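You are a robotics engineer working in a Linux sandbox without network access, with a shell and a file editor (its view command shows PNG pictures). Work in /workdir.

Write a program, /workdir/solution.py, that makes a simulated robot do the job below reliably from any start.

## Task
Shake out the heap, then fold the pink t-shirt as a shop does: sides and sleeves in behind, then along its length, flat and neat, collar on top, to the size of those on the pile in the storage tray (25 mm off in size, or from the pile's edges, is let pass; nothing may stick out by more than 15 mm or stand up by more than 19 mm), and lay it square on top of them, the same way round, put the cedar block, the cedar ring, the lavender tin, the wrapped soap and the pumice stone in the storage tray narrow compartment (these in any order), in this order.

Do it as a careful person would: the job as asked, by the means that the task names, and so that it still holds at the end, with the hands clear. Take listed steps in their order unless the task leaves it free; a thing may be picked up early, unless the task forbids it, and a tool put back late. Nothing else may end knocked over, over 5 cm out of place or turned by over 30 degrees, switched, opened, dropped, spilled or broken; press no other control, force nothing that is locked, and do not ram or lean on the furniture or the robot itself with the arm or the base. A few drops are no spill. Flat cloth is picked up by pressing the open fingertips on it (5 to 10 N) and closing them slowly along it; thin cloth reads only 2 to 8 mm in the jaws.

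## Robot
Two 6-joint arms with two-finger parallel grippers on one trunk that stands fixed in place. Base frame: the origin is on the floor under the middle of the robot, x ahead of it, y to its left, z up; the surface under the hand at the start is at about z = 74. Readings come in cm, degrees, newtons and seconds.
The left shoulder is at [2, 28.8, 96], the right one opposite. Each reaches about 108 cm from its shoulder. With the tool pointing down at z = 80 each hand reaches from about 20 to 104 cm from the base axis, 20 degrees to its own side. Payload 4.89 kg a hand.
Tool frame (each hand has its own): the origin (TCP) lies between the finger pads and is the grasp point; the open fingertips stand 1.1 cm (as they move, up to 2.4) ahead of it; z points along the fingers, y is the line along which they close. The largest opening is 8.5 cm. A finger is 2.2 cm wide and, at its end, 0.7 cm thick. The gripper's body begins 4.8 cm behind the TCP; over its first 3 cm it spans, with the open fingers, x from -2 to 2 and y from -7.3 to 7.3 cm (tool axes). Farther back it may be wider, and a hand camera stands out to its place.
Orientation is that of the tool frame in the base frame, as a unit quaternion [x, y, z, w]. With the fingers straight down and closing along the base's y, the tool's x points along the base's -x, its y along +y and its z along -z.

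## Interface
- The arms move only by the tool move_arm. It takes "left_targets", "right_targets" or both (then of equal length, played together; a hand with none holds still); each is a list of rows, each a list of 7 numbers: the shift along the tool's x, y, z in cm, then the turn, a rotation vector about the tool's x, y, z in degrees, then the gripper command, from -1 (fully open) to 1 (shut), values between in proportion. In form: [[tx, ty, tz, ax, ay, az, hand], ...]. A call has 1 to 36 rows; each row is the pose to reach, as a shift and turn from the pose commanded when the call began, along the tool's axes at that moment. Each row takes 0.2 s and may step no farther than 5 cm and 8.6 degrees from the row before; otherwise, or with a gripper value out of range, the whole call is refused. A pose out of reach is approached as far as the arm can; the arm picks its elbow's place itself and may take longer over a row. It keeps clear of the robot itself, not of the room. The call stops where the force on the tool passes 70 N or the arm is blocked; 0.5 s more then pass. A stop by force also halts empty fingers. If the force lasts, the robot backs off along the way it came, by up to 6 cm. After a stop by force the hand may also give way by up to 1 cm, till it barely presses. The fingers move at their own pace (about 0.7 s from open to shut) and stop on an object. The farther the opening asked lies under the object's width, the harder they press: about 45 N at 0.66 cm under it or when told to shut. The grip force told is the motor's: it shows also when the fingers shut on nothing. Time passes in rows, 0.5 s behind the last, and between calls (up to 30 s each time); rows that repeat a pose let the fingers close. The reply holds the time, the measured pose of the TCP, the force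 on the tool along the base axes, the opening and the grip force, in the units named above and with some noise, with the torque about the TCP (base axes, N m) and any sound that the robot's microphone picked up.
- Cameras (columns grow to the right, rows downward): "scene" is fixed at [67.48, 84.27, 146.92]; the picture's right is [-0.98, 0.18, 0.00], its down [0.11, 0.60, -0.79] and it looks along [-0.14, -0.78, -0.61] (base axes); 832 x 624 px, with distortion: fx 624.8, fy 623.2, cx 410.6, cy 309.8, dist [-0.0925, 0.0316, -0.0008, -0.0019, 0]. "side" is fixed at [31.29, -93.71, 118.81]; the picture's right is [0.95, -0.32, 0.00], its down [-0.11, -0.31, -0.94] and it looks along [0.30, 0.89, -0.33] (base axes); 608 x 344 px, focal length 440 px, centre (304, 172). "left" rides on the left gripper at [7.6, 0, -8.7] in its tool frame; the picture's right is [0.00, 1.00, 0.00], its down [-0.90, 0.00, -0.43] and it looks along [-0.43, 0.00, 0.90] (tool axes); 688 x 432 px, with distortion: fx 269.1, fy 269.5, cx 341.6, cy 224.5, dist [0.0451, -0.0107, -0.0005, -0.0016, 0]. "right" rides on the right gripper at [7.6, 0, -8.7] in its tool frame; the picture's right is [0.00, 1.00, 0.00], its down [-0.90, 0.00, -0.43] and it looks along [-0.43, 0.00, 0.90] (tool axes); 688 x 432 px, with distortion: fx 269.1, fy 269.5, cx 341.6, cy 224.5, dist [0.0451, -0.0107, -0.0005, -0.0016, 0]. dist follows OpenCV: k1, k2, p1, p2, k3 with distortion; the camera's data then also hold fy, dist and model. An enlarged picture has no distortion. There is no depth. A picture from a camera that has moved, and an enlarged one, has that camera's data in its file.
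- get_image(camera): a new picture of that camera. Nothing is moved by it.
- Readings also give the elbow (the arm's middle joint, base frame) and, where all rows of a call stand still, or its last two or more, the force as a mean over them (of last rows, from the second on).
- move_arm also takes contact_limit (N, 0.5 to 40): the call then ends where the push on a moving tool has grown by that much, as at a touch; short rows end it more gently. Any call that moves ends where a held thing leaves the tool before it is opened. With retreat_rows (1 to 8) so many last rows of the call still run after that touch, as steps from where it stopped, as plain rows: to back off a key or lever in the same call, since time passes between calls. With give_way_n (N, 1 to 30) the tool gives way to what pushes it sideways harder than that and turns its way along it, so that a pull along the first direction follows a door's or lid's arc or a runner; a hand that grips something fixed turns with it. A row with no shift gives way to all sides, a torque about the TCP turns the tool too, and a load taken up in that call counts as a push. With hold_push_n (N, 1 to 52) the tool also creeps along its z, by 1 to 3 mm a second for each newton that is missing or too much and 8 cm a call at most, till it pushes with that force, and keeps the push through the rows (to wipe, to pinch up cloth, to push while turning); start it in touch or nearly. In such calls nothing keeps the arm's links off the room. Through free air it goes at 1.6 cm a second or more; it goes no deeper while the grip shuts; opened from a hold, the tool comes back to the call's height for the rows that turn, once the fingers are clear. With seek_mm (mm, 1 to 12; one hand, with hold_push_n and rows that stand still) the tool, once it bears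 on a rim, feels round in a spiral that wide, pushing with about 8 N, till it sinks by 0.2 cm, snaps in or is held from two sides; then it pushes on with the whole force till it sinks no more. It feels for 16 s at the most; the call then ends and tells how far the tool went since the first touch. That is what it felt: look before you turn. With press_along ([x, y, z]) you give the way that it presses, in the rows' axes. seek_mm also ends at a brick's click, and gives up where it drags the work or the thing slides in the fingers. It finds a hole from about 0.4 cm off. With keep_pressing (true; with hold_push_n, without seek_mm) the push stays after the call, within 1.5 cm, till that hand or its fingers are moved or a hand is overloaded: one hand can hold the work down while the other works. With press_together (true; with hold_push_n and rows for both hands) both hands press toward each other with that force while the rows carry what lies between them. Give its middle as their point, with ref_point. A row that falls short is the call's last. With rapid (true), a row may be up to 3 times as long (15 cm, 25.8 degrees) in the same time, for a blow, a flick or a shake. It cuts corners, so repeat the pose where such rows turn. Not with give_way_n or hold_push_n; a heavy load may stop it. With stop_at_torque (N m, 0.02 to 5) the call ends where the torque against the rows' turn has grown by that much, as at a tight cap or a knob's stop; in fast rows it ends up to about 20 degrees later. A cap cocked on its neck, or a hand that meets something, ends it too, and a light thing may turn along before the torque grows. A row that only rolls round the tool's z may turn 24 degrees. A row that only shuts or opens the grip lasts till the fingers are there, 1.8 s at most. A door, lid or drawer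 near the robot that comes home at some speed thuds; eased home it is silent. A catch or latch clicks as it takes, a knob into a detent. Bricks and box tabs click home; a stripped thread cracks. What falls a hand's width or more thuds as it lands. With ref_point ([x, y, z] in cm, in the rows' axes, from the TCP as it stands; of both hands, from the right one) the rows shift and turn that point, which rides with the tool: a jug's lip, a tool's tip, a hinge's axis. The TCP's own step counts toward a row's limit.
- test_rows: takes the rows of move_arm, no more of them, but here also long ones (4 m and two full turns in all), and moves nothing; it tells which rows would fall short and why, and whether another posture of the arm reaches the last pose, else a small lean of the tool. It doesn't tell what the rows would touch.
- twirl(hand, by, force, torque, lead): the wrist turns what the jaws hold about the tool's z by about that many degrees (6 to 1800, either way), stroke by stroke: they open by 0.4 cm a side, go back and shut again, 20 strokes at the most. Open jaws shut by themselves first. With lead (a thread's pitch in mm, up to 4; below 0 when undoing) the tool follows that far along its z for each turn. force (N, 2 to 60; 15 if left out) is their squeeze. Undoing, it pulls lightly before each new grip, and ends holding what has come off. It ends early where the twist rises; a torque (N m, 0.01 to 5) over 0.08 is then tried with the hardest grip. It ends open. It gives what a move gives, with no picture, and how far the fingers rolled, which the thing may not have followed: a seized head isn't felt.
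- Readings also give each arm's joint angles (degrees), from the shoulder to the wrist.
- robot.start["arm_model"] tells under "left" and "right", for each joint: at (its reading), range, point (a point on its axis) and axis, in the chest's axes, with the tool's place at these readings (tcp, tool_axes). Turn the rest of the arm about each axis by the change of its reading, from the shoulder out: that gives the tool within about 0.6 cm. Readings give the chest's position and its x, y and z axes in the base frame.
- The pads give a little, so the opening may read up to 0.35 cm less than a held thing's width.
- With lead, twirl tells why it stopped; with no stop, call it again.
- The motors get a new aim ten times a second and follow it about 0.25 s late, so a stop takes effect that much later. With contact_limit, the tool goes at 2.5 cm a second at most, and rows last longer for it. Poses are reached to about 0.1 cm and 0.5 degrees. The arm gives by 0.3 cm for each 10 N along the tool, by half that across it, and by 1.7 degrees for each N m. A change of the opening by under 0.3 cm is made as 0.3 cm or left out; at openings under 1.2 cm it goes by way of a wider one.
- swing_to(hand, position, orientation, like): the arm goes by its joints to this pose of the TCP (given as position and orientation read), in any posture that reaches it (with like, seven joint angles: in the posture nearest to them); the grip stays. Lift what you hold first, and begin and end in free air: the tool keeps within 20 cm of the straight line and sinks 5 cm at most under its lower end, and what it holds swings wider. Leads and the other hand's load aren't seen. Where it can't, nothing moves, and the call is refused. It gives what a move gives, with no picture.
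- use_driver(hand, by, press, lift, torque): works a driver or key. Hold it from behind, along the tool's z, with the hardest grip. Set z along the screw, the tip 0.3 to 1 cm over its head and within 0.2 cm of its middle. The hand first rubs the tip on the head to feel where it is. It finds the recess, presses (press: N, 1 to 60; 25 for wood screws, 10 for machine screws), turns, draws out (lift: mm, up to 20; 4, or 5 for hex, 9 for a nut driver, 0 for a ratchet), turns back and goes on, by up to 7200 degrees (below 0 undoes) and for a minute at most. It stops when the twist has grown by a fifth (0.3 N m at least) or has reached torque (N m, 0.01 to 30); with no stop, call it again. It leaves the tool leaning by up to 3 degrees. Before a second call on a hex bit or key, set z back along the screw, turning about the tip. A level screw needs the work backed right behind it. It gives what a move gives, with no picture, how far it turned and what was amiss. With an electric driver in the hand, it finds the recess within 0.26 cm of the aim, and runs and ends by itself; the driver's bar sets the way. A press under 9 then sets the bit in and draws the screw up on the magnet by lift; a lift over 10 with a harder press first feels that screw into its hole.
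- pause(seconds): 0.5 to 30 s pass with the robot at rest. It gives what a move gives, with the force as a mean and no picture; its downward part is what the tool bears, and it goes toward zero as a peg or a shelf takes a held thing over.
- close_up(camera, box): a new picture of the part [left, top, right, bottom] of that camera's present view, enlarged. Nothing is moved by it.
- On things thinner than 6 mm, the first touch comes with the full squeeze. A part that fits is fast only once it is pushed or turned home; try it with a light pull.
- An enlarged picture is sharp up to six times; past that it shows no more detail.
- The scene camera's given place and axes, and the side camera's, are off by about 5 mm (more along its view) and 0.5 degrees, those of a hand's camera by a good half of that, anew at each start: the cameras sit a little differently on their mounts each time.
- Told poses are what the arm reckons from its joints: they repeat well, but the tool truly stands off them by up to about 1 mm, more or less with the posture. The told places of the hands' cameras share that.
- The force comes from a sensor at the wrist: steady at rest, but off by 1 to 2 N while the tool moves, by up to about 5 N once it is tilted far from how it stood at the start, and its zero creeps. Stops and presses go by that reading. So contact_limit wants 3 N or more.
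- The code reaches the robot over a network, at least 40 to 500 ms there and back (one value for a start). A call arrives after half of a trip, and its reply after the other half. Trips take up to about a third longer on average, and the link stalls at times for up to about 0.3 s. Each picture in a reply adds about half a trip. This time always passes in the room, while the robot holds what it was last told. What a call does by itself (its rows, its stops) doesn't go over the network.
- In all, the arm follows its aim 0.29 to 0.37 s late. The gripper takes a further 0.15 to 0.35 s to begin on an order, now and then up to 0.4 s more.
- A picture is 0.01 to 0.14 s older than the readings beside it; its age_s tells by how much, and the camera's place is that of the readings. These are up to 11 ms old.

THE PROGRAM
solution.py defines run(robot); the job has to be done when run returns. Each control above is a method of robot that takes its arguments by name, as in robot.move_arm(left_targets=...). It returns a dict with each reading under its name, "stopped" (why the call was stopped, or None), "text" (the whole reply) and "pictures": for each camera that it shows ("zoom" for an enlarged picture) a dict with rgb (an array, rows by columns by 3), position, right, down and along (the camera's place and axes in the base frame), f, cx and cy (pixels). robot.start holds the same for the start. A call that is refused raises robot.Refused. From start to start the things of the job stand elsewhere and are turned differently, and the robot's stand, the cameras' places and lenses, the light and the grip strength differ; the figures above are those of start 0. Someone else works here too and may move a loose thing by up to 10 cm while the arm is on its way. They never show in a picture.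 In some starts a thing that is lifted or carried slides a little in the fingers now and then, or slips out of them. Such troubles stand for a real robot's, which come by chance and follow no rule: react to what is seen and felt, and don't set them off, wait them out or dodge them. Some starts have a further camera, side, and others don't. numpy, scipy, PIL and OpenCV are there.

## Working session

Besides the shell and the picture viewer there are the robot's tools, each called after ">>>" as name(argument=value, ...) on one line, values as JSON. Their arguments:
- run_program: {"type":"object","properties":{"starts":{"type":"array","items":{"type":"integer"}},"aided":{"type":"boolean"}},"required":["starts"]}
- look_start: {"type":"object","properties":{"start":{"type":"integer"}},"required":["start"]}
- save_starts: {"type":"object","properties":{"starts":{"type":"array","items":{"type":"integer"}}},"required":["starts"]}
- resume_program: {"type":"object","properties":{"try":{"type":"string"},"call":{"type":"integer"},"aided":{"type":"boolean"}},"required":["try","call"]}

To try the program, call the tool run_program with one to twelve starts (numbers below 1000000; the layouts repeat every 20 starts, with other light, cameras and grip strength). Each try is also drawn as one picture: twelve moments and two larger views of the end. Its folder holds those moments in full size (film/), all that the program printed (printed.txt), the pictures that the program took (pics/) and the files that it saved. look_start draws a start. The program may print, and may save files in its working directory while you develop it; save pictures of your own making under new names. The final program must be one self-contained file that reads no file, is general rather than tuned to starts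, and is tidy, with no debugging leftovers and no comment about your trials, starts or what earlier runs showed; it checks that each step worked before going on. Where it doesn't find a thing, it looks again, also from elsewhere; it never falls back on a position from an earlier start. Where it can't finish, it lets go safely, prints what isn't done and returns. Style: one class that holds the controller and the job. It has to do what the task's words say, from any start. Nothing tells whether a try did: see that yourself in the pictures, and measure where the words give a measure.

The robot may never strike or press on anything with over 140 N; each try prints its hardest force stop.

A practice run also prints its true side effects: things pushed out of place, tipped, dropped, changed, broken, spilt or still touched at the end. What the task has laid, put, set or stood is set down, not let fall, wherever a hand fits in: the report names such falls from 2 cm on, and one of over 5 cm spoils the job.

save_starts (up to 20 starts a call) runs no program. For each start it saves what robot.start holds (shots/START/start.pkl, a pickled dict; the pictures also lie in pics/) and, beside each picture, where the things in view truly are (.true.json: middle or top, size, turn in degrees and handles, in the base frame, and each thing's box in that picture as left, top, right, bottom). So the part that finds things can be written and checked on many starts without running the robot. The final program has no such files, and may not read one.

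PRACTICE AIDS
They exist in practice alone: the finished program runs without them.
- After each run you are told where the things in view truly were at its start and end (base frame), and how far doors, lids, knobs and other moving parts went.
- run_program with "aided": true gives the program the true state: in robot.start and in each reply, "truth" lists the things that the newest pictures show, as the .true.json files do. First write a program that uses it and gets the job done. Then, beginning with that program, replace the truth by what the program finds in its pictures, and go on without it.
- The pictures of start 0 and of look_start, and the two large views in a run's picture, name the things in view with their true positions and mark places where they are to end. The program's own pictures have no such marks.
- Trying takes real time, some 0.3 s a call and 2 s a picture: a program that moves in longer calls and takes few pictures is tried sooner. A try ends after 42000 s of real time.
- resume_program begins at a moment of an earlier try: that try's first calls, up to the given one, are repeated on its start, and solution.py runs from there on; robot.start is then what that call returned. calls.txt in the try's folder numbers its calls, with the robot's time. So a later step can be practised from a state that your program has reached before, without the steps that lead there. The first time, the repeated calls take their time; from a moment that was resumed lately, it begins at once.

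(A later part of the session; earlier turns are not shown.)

View /workdir/dev/o.png

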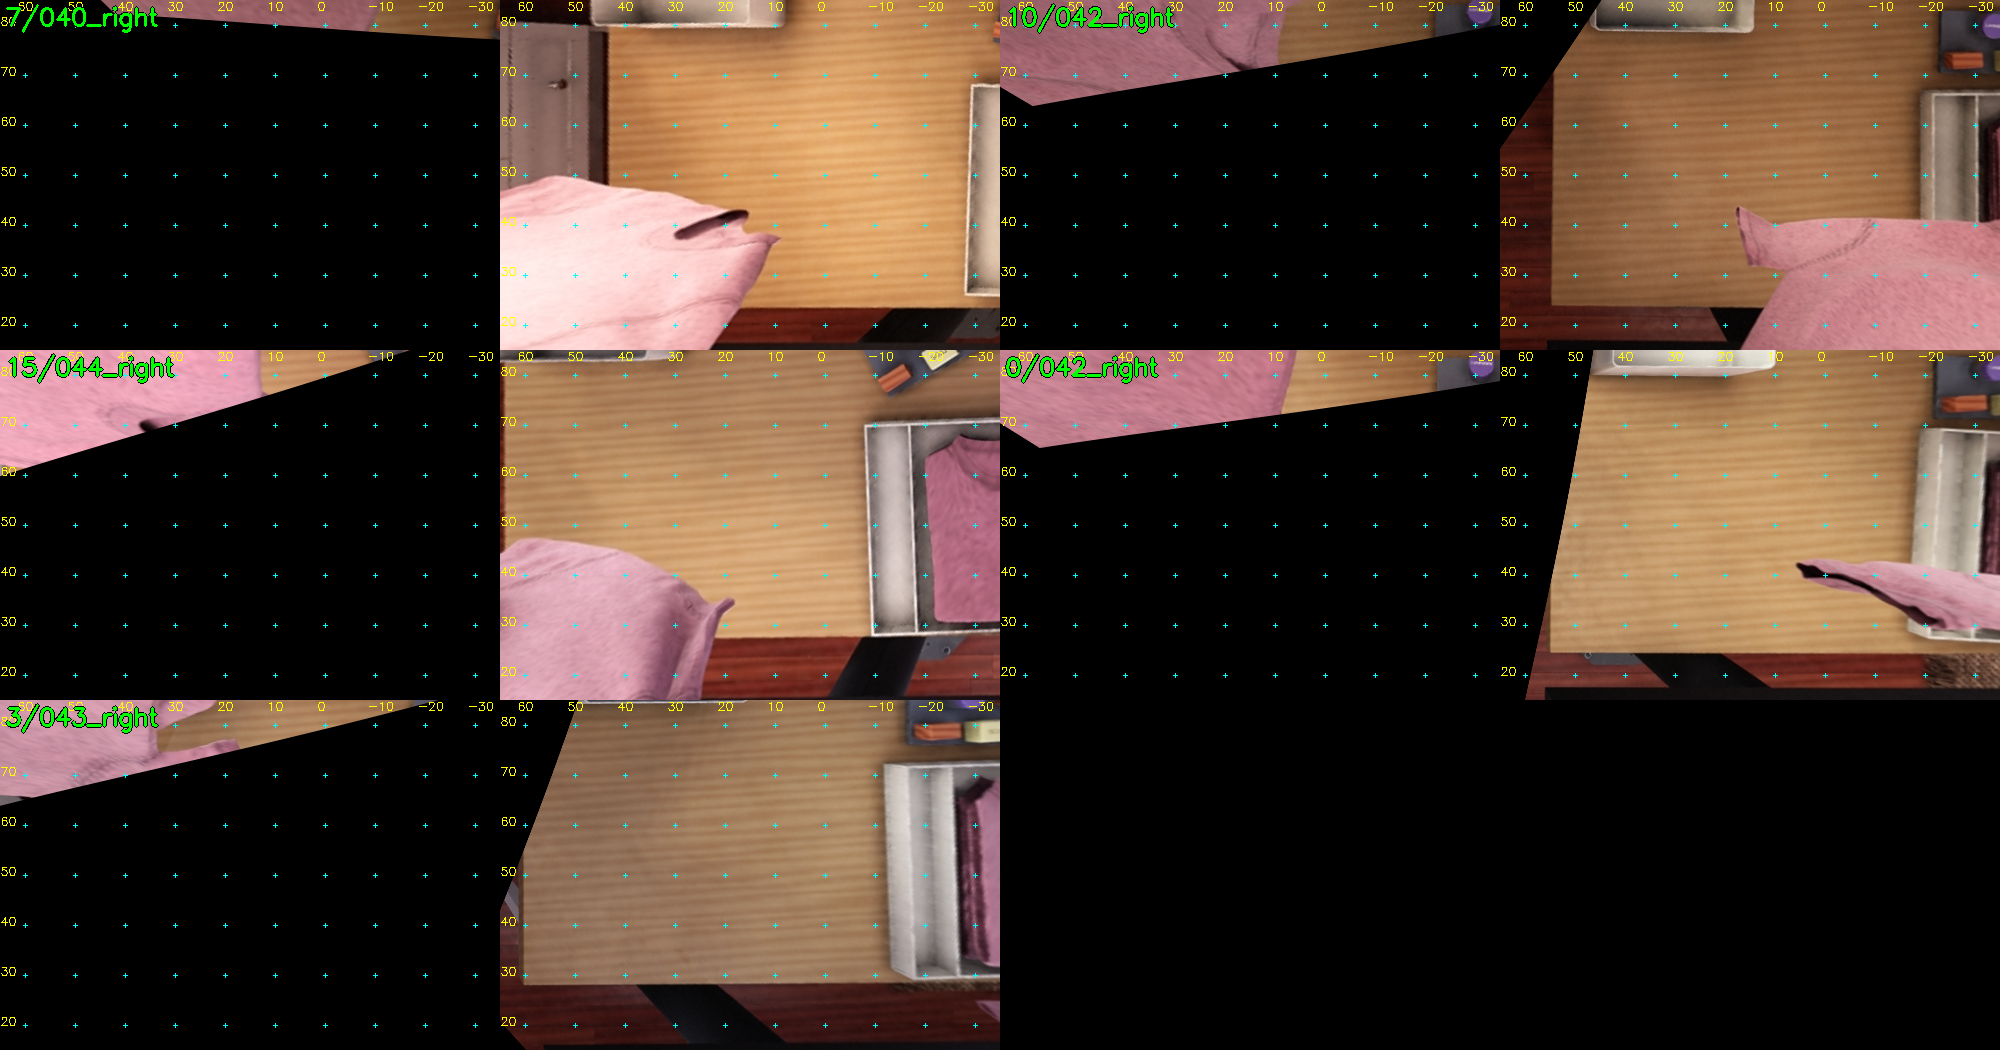

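View /workdir/dev/o2.png

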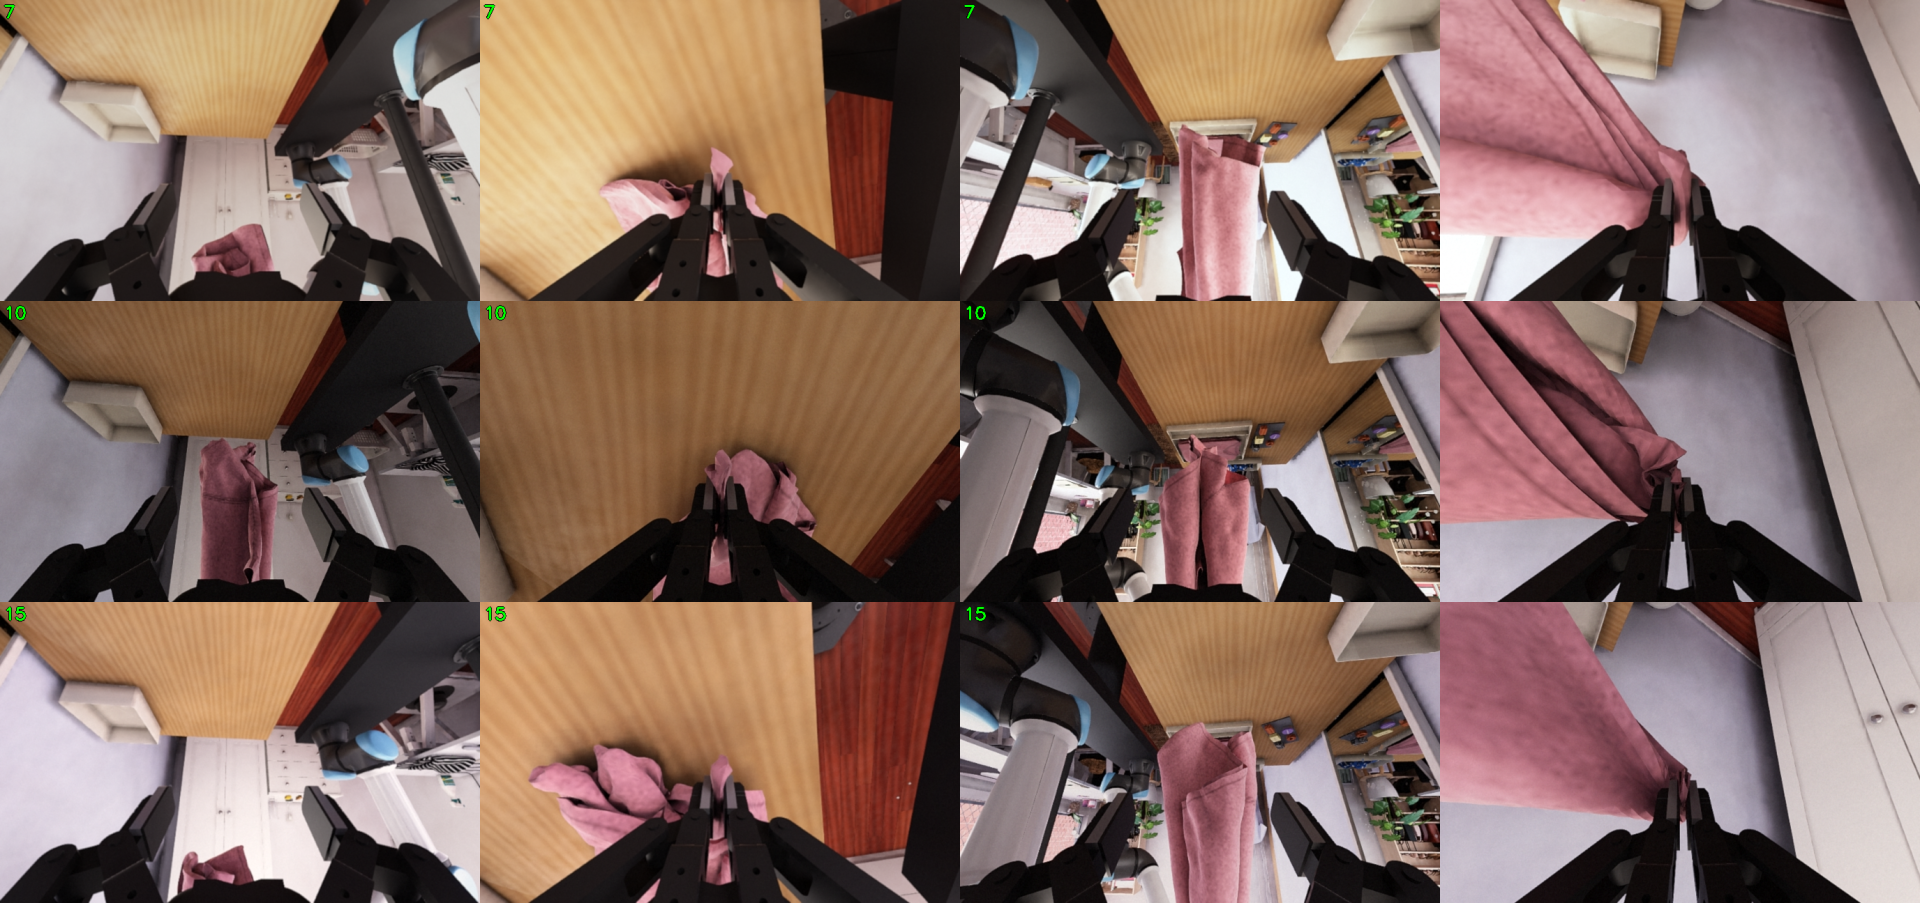

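```bash
cd /workdir; ls; ls dev runs; wc -l dev/*.py
```

```text
dev
pics
runs
shots
solution.py
start0
dev:
base.py
col.py
kin.py
mock.py
o.png
o2.png
p1.py
p2.py
p3.py
scenes0.png
scenes1.png
scenes2.png
scenes3.png
truth.py
vis.py

runs:
002_start0
003_start11
003_start13
003_start14
003_start15
003_start17
003_start18
003_start19
003_start2
003_start3
003_start4
003_start6
003_start7
004_start0
004_start10
004_start15
004_start3
004_start7
004_start8
   93 dev/base.py
   15 dev/col.py
   35 dev/kin.py
  148 dev/mock.py
   11 dev/p1.py
    7 dev/p2.py
   85 dev/p3.py
   19 dev/truth.py
   34 dev/vis.py
  447 total
```

```bash
cd /workdir; cat dev/base.py; cat dev/p3.py
```

```text
import time, json, pickle
import numpy as np, cv2
from scipy.spatial.transform import Rotation as Rot, Slerp
OPEN, SHUT = -1.0, 1.0
def unit(v):
    v=np.asarray(v,float); return v/np.linalg.norm(v)
def frame(z,y):
    z=unit(z); y=np.asarray(y,float); y=unit(y-z*(y@z)); return np.column_stack([np.cross(y,z),y,z])
def down(yaw=0):
    a=np.radians(yaw); return frame([0,0,-1],[-np.sin(a),np.cos(a),0])
def look(eye,target,up=(0,0,1)):
    """tool pose whose camera is at eye looking at target; up = world direction of the picture's down (tool -x) side"""
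    a=unit(np.subtract(target,eye)); d=np.asarray(up,float); d=unit(d-a*(d@a)); r=np.cross(d,a)
    C=np.column_stack([r,d,a]); T=np.column_stack([[0,1,0],unit([-.903,0,-.43]),unit([-.43,0,.903])])
    R=C@T.T
    return np.asarray(eye,float)-R@np.array([7.6,0,-8.7]),R
TABLE=[(23,55),(18,60),(28,50),(28,60),(28,50),(23,55),(28,60),(23,45),(28,50),(28,60),(23,55),(23,60),(28,50),(23,50),(23,65),(28,65),(23,65),(23,55),(28,60),(23,45)]
_log=open('log.txt','w')
def say(*a): print(*a,file=_log,flush=True)
def which(robot):
    return int(np.linalg.norm(np.array([[54.5, 13.38, 108.55], [61.09, 15.64, 110.04], [55.78, 5.69, 103.56], [57.25, 19.49, 106.69], [62.82, 15.59, 102.21], [54.45, 13.5, 106.48], [52.14, 20.66, 108.48], [55.82, 4.96, 106.48], [55.04, 10.57, 108.28], [55.0, 11.04, 104.44], [53.74, 16.17, 108.2], [55.04, 10.64, 108.45], [55.9, 4.27, 102.39], [55.35, 8.63, 102.94], [54.61, 12.3, 102.64], [56.49, 21.81, 109.39], [63.46, 25.85, 111.45], [55.75, 5.6, 106.07], [59.71, 21.68, 111.01], [56.08, 0.16, 107.53]])-robot.start['left_position'],axis=1).argmin())
def project(c,P):
    D=np.asarray(P,float)-c['position']; z=D@c['along']; zz=np.where(z>1e-3,z,1e-3); x=D@c['right']/zz; y=D@c['down']/zz
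    ok=(z>1)&(x*x+y*y<2.6)
    if c.get('dist') is not None:
        k1,k2,p1,p2,k3=c['dist']; r=x*x+y*y; s=1+r*(k1+r*(k2+r*k3))
        x,y=x*s+2*p1*x*y+p2*(r+2*x*x),y*s+p1*(r+2*y*y)+2*p2*x*y
    u=c['cx']+c['f']*x; v=c['cy']+c.get('fy',c['f'])*y
    return np.where(ok,u,-1e4),np.where(ok,v,-1e4)
def pink(rgb):
    f=np.log(cv2.GaussianBlur(rgb.astype('f4'),(0,0),1)+3); u=f[...,0]-f[...,1]; v=f[...,2]-f[...,1]
    return (u>.15)&(u<1.0)&(v>-.04)&(u+2*v>.27)&(v<.9*u)&(f[...,1]>3.2)&(u-2*v<.7)
def blob(c,G):
    u,v=project(c,G); m=cv2.remap(pink(c['rgb']).astype('u1'),u.astype('f4'),v.astype('f4'),cv2.INTER_NEAREST)
    m=cv2.morphologyEx(cv2.morphologyEx(m,cv2.MORPH_OPEN,np.ones((3,3))),cv2.MORPH_CLOSE,np.ones((5,5)))
    n,l,st,_=cv2.connectedComponentsWithStats(m)
    return G[l==1+st[1:,4].argmax()] if n>1 else np.zeros((0,3))
def flat(x,y,z=74.3,res=.25):
    X,Y=np.meshgrid(np.arange(*x,res),np.arange(*y,res),indexing='ij'); return np.stack([X,Y,np.full_like(X,z)],-1)
SIDE={'left':1,'right':-1}; OTHER={'left':'right','right':'left'}
def grip(w): return float(np.clip(1-w/4.25,-1,1))
def reach(h,p,pitch,yaw=None):
    d=np.array([p[0]-6,p[1]-42*SIDE[h]]); a=np.arctan2(d[1],d[0])+SIDE[h]*np.arcsin(min(.9,13.4/np.linalg.norm(d)))
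    return Rot.from_rotvec(np.radians(pitch)*np.array([np.sin(a),-np.cos(a),0])).as_matrix()@down(np.degrees(a) if yaw is None else yaw)
def wrap(a,m=180): return (a+m/2)%m-m/2
class B:
    def __init__(s,robot):
        s.r=robot; s.last=robot.start; s.t0=time.time()
        s.g={h:float(np.clip(1-2*s.last[h+'_gripper_width']/8.5,-1,1)) for h in('left','right')}
        for h in s.g:
            if s.last[h+'_grip_force']>10: s.g[h]=1.0
    def pos(s,h): return np.array(s.last[h+'_position'],float)
    def rot(s,h): return Rot.from_quat(s.last[h+'_orientation']).as_matrix()
    def log(s,tag=''):
        L=s.last; s.k=getattr(s,'k',0)+1; r=lambda v:' '.join(f'{x:.1f}' for x in v)
        say(f"{time.time()-s.t0:.0f}s c{L['clock']:.1f} {tag} {L['stopped'] or ''}",*[f"| {h[0]} {r(L[h+'_position'])} F {r(L[h+'_wrist_force'])} w{L[h+'_gripper_width']}" for h in('left','right')])
        t=s.true()
        if t: s.T=t; say('      T',' , '.join(r(p) for p in t['own_corners']+[t['neck']]),'top',t['top_z'],'open',t['lies_open'])
    def true(s,name='pink t-shirt'):
        for t in s.last.get('truth',[]) or []:
            if t['name']==name: return t
    def rows(s,h,poses):
        p0,R0=s.pos(h),s.rot(h)
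        return [[*map(float,R0.T@(p-p0)),*map(float,Rot.from_matrix(R0.T@R).as_rotvec(degrees=True)),float(g)] for p,R,g in poses]
    def play(s,tr,**kw):
        n=max(len(v) for v in tr.values()); k=int(np.ceil(n/36)); m=int(np.ceil(n/k))
        for i in range(0,n,m):
            s.last=s.r.move_arm(**{h+'_targets':s.rows(h,v[i:i+m]) for h,v in tr.items()},**kw)
            for h,v in tr.items(): s.g[h]=v[min(i+m,n)-1][2]
            if s.last['stopped']: break
        return s.last
    def track(s,legs,step=4.5,turn=7.5):
        hs=sorted({h for l in legs for h in l if h in s.g}); cur={h:(s.pos(h),s.rot(h),s.g[h]) for h in hs}; tr={h:[] for h in hs}
        for l in legs:
            to={}
            n=l.get('n',1)
            for h in hs:
                t=list(l.get(h,()))+[None]*3
                to[h]=tuple(c if v is None else (np.asarray(v,float)) for c,v in zip(cur[h],t))
                n=max(n,int(np.ceil(np.linalg.norm(to[h][0]-cur[h][0])/l.get('step',step))),int(np.ceil(np.degrees(Rot.from_matrix(cur[h][1].T@to[h][1]).magnitude())/l.get('turn',turn))))
            for h in hs:
                rv=Rot.from_matrix(cur[h][1].T@to[h][1]).as_rotvec()
                for i in range(1,n+1):
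                    f=i/n
                    tr[h].append((cur[h][0]*(1-f)+to[h][0]*f,cur[h][1]@Rot.from_rotvec(rv*f).as_matrix(),cur[h][2]*(1-f)+to[h][2]*f))
                cur[h]=to[h]
        return tr
    def go(s,*legs,step=4.5,turn=7.5,tag='',**kw):
        s.play(s.track(legs,step,turn),**kw); s.log(tag); return s.last
    def pic(s,cam):
        return s.r.get_image(camera=cam)['pictures'][cam]
    def zoom(s,cam,box):
        return s.r.close_up(camera=cam,box=list(box))['pictures']['zoom']
def pinch(b,h,xy,yaw,w,n,push,extra={}):
    R=down(yaw); tip=1.1+1.3*(1-(w/8.5)**2)
    b.go({h:([*xy,84],R,grip(w)),**extra},{h:([*xy,74.6+tip],),'n':3},tag='down')
    p=b.pos(h); R=b.rot(h); g0=grip(w)
    tr=[(p+[.06*(i%2),0,0],R,g) for i,g in enumerate([g0]*3+list(np.linspace(g0,1,n+1)[1:])+[1,1,1])]
    b.play({h:tr},hold_push_n=push); b.log(f'pinch w{w} n{n} push{push}'); say(b.last['text'].split('chest axes')[-1][60:400])
def viewpose(h,P,ye):
    s=SIDE[h]; eye=np.array([P[0]+5,P[1]+48*s,124])
    return look(eye,[P[0],P[1],104],up=(0,0,1))
def run(robot):
    b=B(robot); i=which(robot); x0,y1=TABLE[i]; ye=y1-74; b.log(f'start {i}')
    V={0:(8.5,8,7,'top'),3:(6,8,7,'tip'),7:(6,1,7,'top'),10:(8.5,1,7,'tip'),15:(6,4,10,'top'),8:(8.5,4,10,'tip')}[i]
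    t=b.true('clothes tub'); a=np.radians(t['yaw']); e=np.array(t['centre'][:2])-11.4*np.array([np.cos(a),np.sin(a)]); yaw=t['yaw']+90
    P=np.array([x0+22,ye+29.]); c=np.array(b.T['centre'])
    b.go({'left':([*e,97],down(yaw),grip(4)),'right':([c[0]+2,c[1]-25,120],down())},{'left':([*e,80.5],)},{'left':(None,None,1)},tag='tub')
    e2=np.array([x0+80-23.2,y1-22.])
    b.go({'left':([*e,84],),'n':3},{'left':([*e2,84],down(90)),'step':3},{'left':([*e2,80.7],),'n':4},{'left':(None,None,grip(4))},{'left':([*e2,100],)},tag='tub away')
    say(b.true('clothes tub'))
    b.go({'left':([c[0],c[1],120],down(),-1),'right':viewpose('right',P,ye)},tag='over heap')
    im=b.pic('left')
    if V[3]=='top':
        b.go({'left':([c[0],c[1],86],None,grip(5))},{'left':(None,None,1)},tag='top pinch')
    else:
        Q=blob(im,flat((x0,x0+55),(ye+2,y1))); m=Q.mean(0); d=np.linalg.norm(Q-m,axis=1); tip=Q[d>d.max()-.7].mean(0); u=unit(tip-m)
        say('heap tip',tip); yaw=wrap(np.degrees(np.arctan2(u[1],u[0])))
        pinch(b,'left',(tip-u*3.5)[:2],yaw,*V[:3])
    H='left'
    for k in range(2):
        O=OTHER[H]; s=SIDE[H]; top=np.array([*P,166.])
        up=b.pos(H)+[0,0,20]; up[2]=max(up[2],100)
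        if k==0: b.go({H:(up,)},{H:(top,reach(H,top,85))},{H:(top+[0,0,.1],),'n':4},tag='hang')
        else:
            b.go({H:(up,),O:(b.pos(O)+[0,3,0],None,-1),'n':5},{O:viewpose(O,P,ye)},{H:(top,reach(H,top,85))},{H:(top+[0,0,.1],),'n':4},tag='hang')
        im=b.pic(O); b.pic('scene')
        X,Z=np.meshgrid(np.arange(-25,25,.4),np.arange(72,150,.4),indexing='ij')
        Q=blob(im,np.stack([X+P[0],np.full_like(X,P[1]),Z],-1))
        if b.last[H+'_gripper_width']<.05: say('lost'); return
        low=Q[:,2].min() if len(Q) else 125
        say('low',low,len(Q))
        if k: low=min(p[2] for p in b.T['own_corners']+[b.T['neck']])
        drop=max(low-74,0); z1=166-drop+2; z2=z1-27
        p1=np.array([P[0],P[1]-2*s,min(z1,166)]); p2=np.array([P[0],P[1]+30*s,max(z2,85)])
        pit=lambda z:np.clip((z-100)/45,0,1)*85
        b.go({H:(p1,reach(H,p1,pit(p1[2])))},{H:(p2,reach(H,p2,pit(p2[2]))),O:([P[0]+2,P[1]-8*s,112],down())},{H:(p2+[0,2*s,0],),'n':3},tag='drag')
        im=b.pic(O); b.pic('scene')
        Q=blob(im,flat((x0,x0+55),(ye+2,y1)))
        if not len(Q): say('no cloth'); return
        d=np.linalg.norm(Q[:,:2]-p2[:2],axis=1); tip=Q[d>d.max()-.4].mean(0); near=Q[np.linalg.norm(Q-tip,axis=1)<7].mean(0); u=unit(tip-near)
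        say('tip',tip,u); yaw=wrap(np.degrees(np.arctan2(u[1],u[0])))
        if yaw*s<-60: yaw+=180*s
        pinch(b,O,(tip-u*2.8)[:2],yaw,*V[:3])
        b.go({O:(b.pos(O)+[0,0,10],)},tag='raised'); b.pic(O); b.pic('scene')
        if b.last[O+'_gripper_width']<.05: say('missed'); return
        H=O
    yc=y1-42; xs=x0+25
    def both(x,half,z,pitch): 
        return {h:([x,yc+SIDE[h]*half,z],reach(h,[x,yc+SIDE[h]*half],pitch)) for h in SIDE}
    def stretch(half,z):
        b.go(both(xs,half,z,45),tag='both')
        for j in range(8):
            f=b.last['right_wrist_force'][1]-b.last['left_wrist_force'][1]
            if f>5: break
            half+=2 if f<2.5 else 1
            b.go(both(xs,half,z,45),tag=f'stretch {half}')
        return half
    C=np.array(b.T['own_corners']); 
    half=stretch(34,140); b.pic('scene'); b.pic('left'); b.pic('right')
    b.go(both(x0+42,half-1,130,45),both(x0+10,half-1,100,10),tag='lay diagonal'); b.pic('scene')
    C=np.array(b.T['own_corners']); held={h:np.linalg.norm(C-b.pos(h),axis=1).argmin() for h in SIDE}; say(held)
    O=min(held,key=held.get); H=OTHER[O]; s=SIDE[H]
    if held[H]<2: H,O,s=O,H,-s; want=1-held[H]
    else: want=5-held[H]
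    S=C[want]
    b.go({O:(b.pos(O)+[0,0,-12],)},{O:(None,None,-1)},{O:([S[0],S[1],120],down())},tag='look S'); im=b.pic(O); b.pic('scene')
    C=np.array(b.T['own_corners']); S=C[want]
    Q=blob(im,flat((x0,x0+70),(ye-5,y1))); near=Q[np.linalg.norm(Q-S,axis=1)<7]
    if not len(near): say('no S'); return
    u=unit((S-near.mean(0))*[1,1,0]); yaw=wrap(np.degrees(np.arctan2(u[1],u[0])))
    pinch(b,O,(S-u*2.8)[:2],yaw,*V[:3])
    b.go({O:(b.pos(O)+[0,0,15],)},tag='raised')
    half=stretch(28 if want>1 else 18,150); b.pic('scene'); b.pic('left'); b.pic('right')
    b.go(both(x0+50,half-1,125,60),both(31,half-1,80,0),tag='lay')
    b.go({h:(None,None,-1) for h in SIDE},{h:([x0+25,yc+SIDE[h]*22,125],down()) for h in SIDE},tag='look')
    for cam in('left','right','scene'): b.pic(cam)
    b.zoom('left',[100,0,450,260])
```

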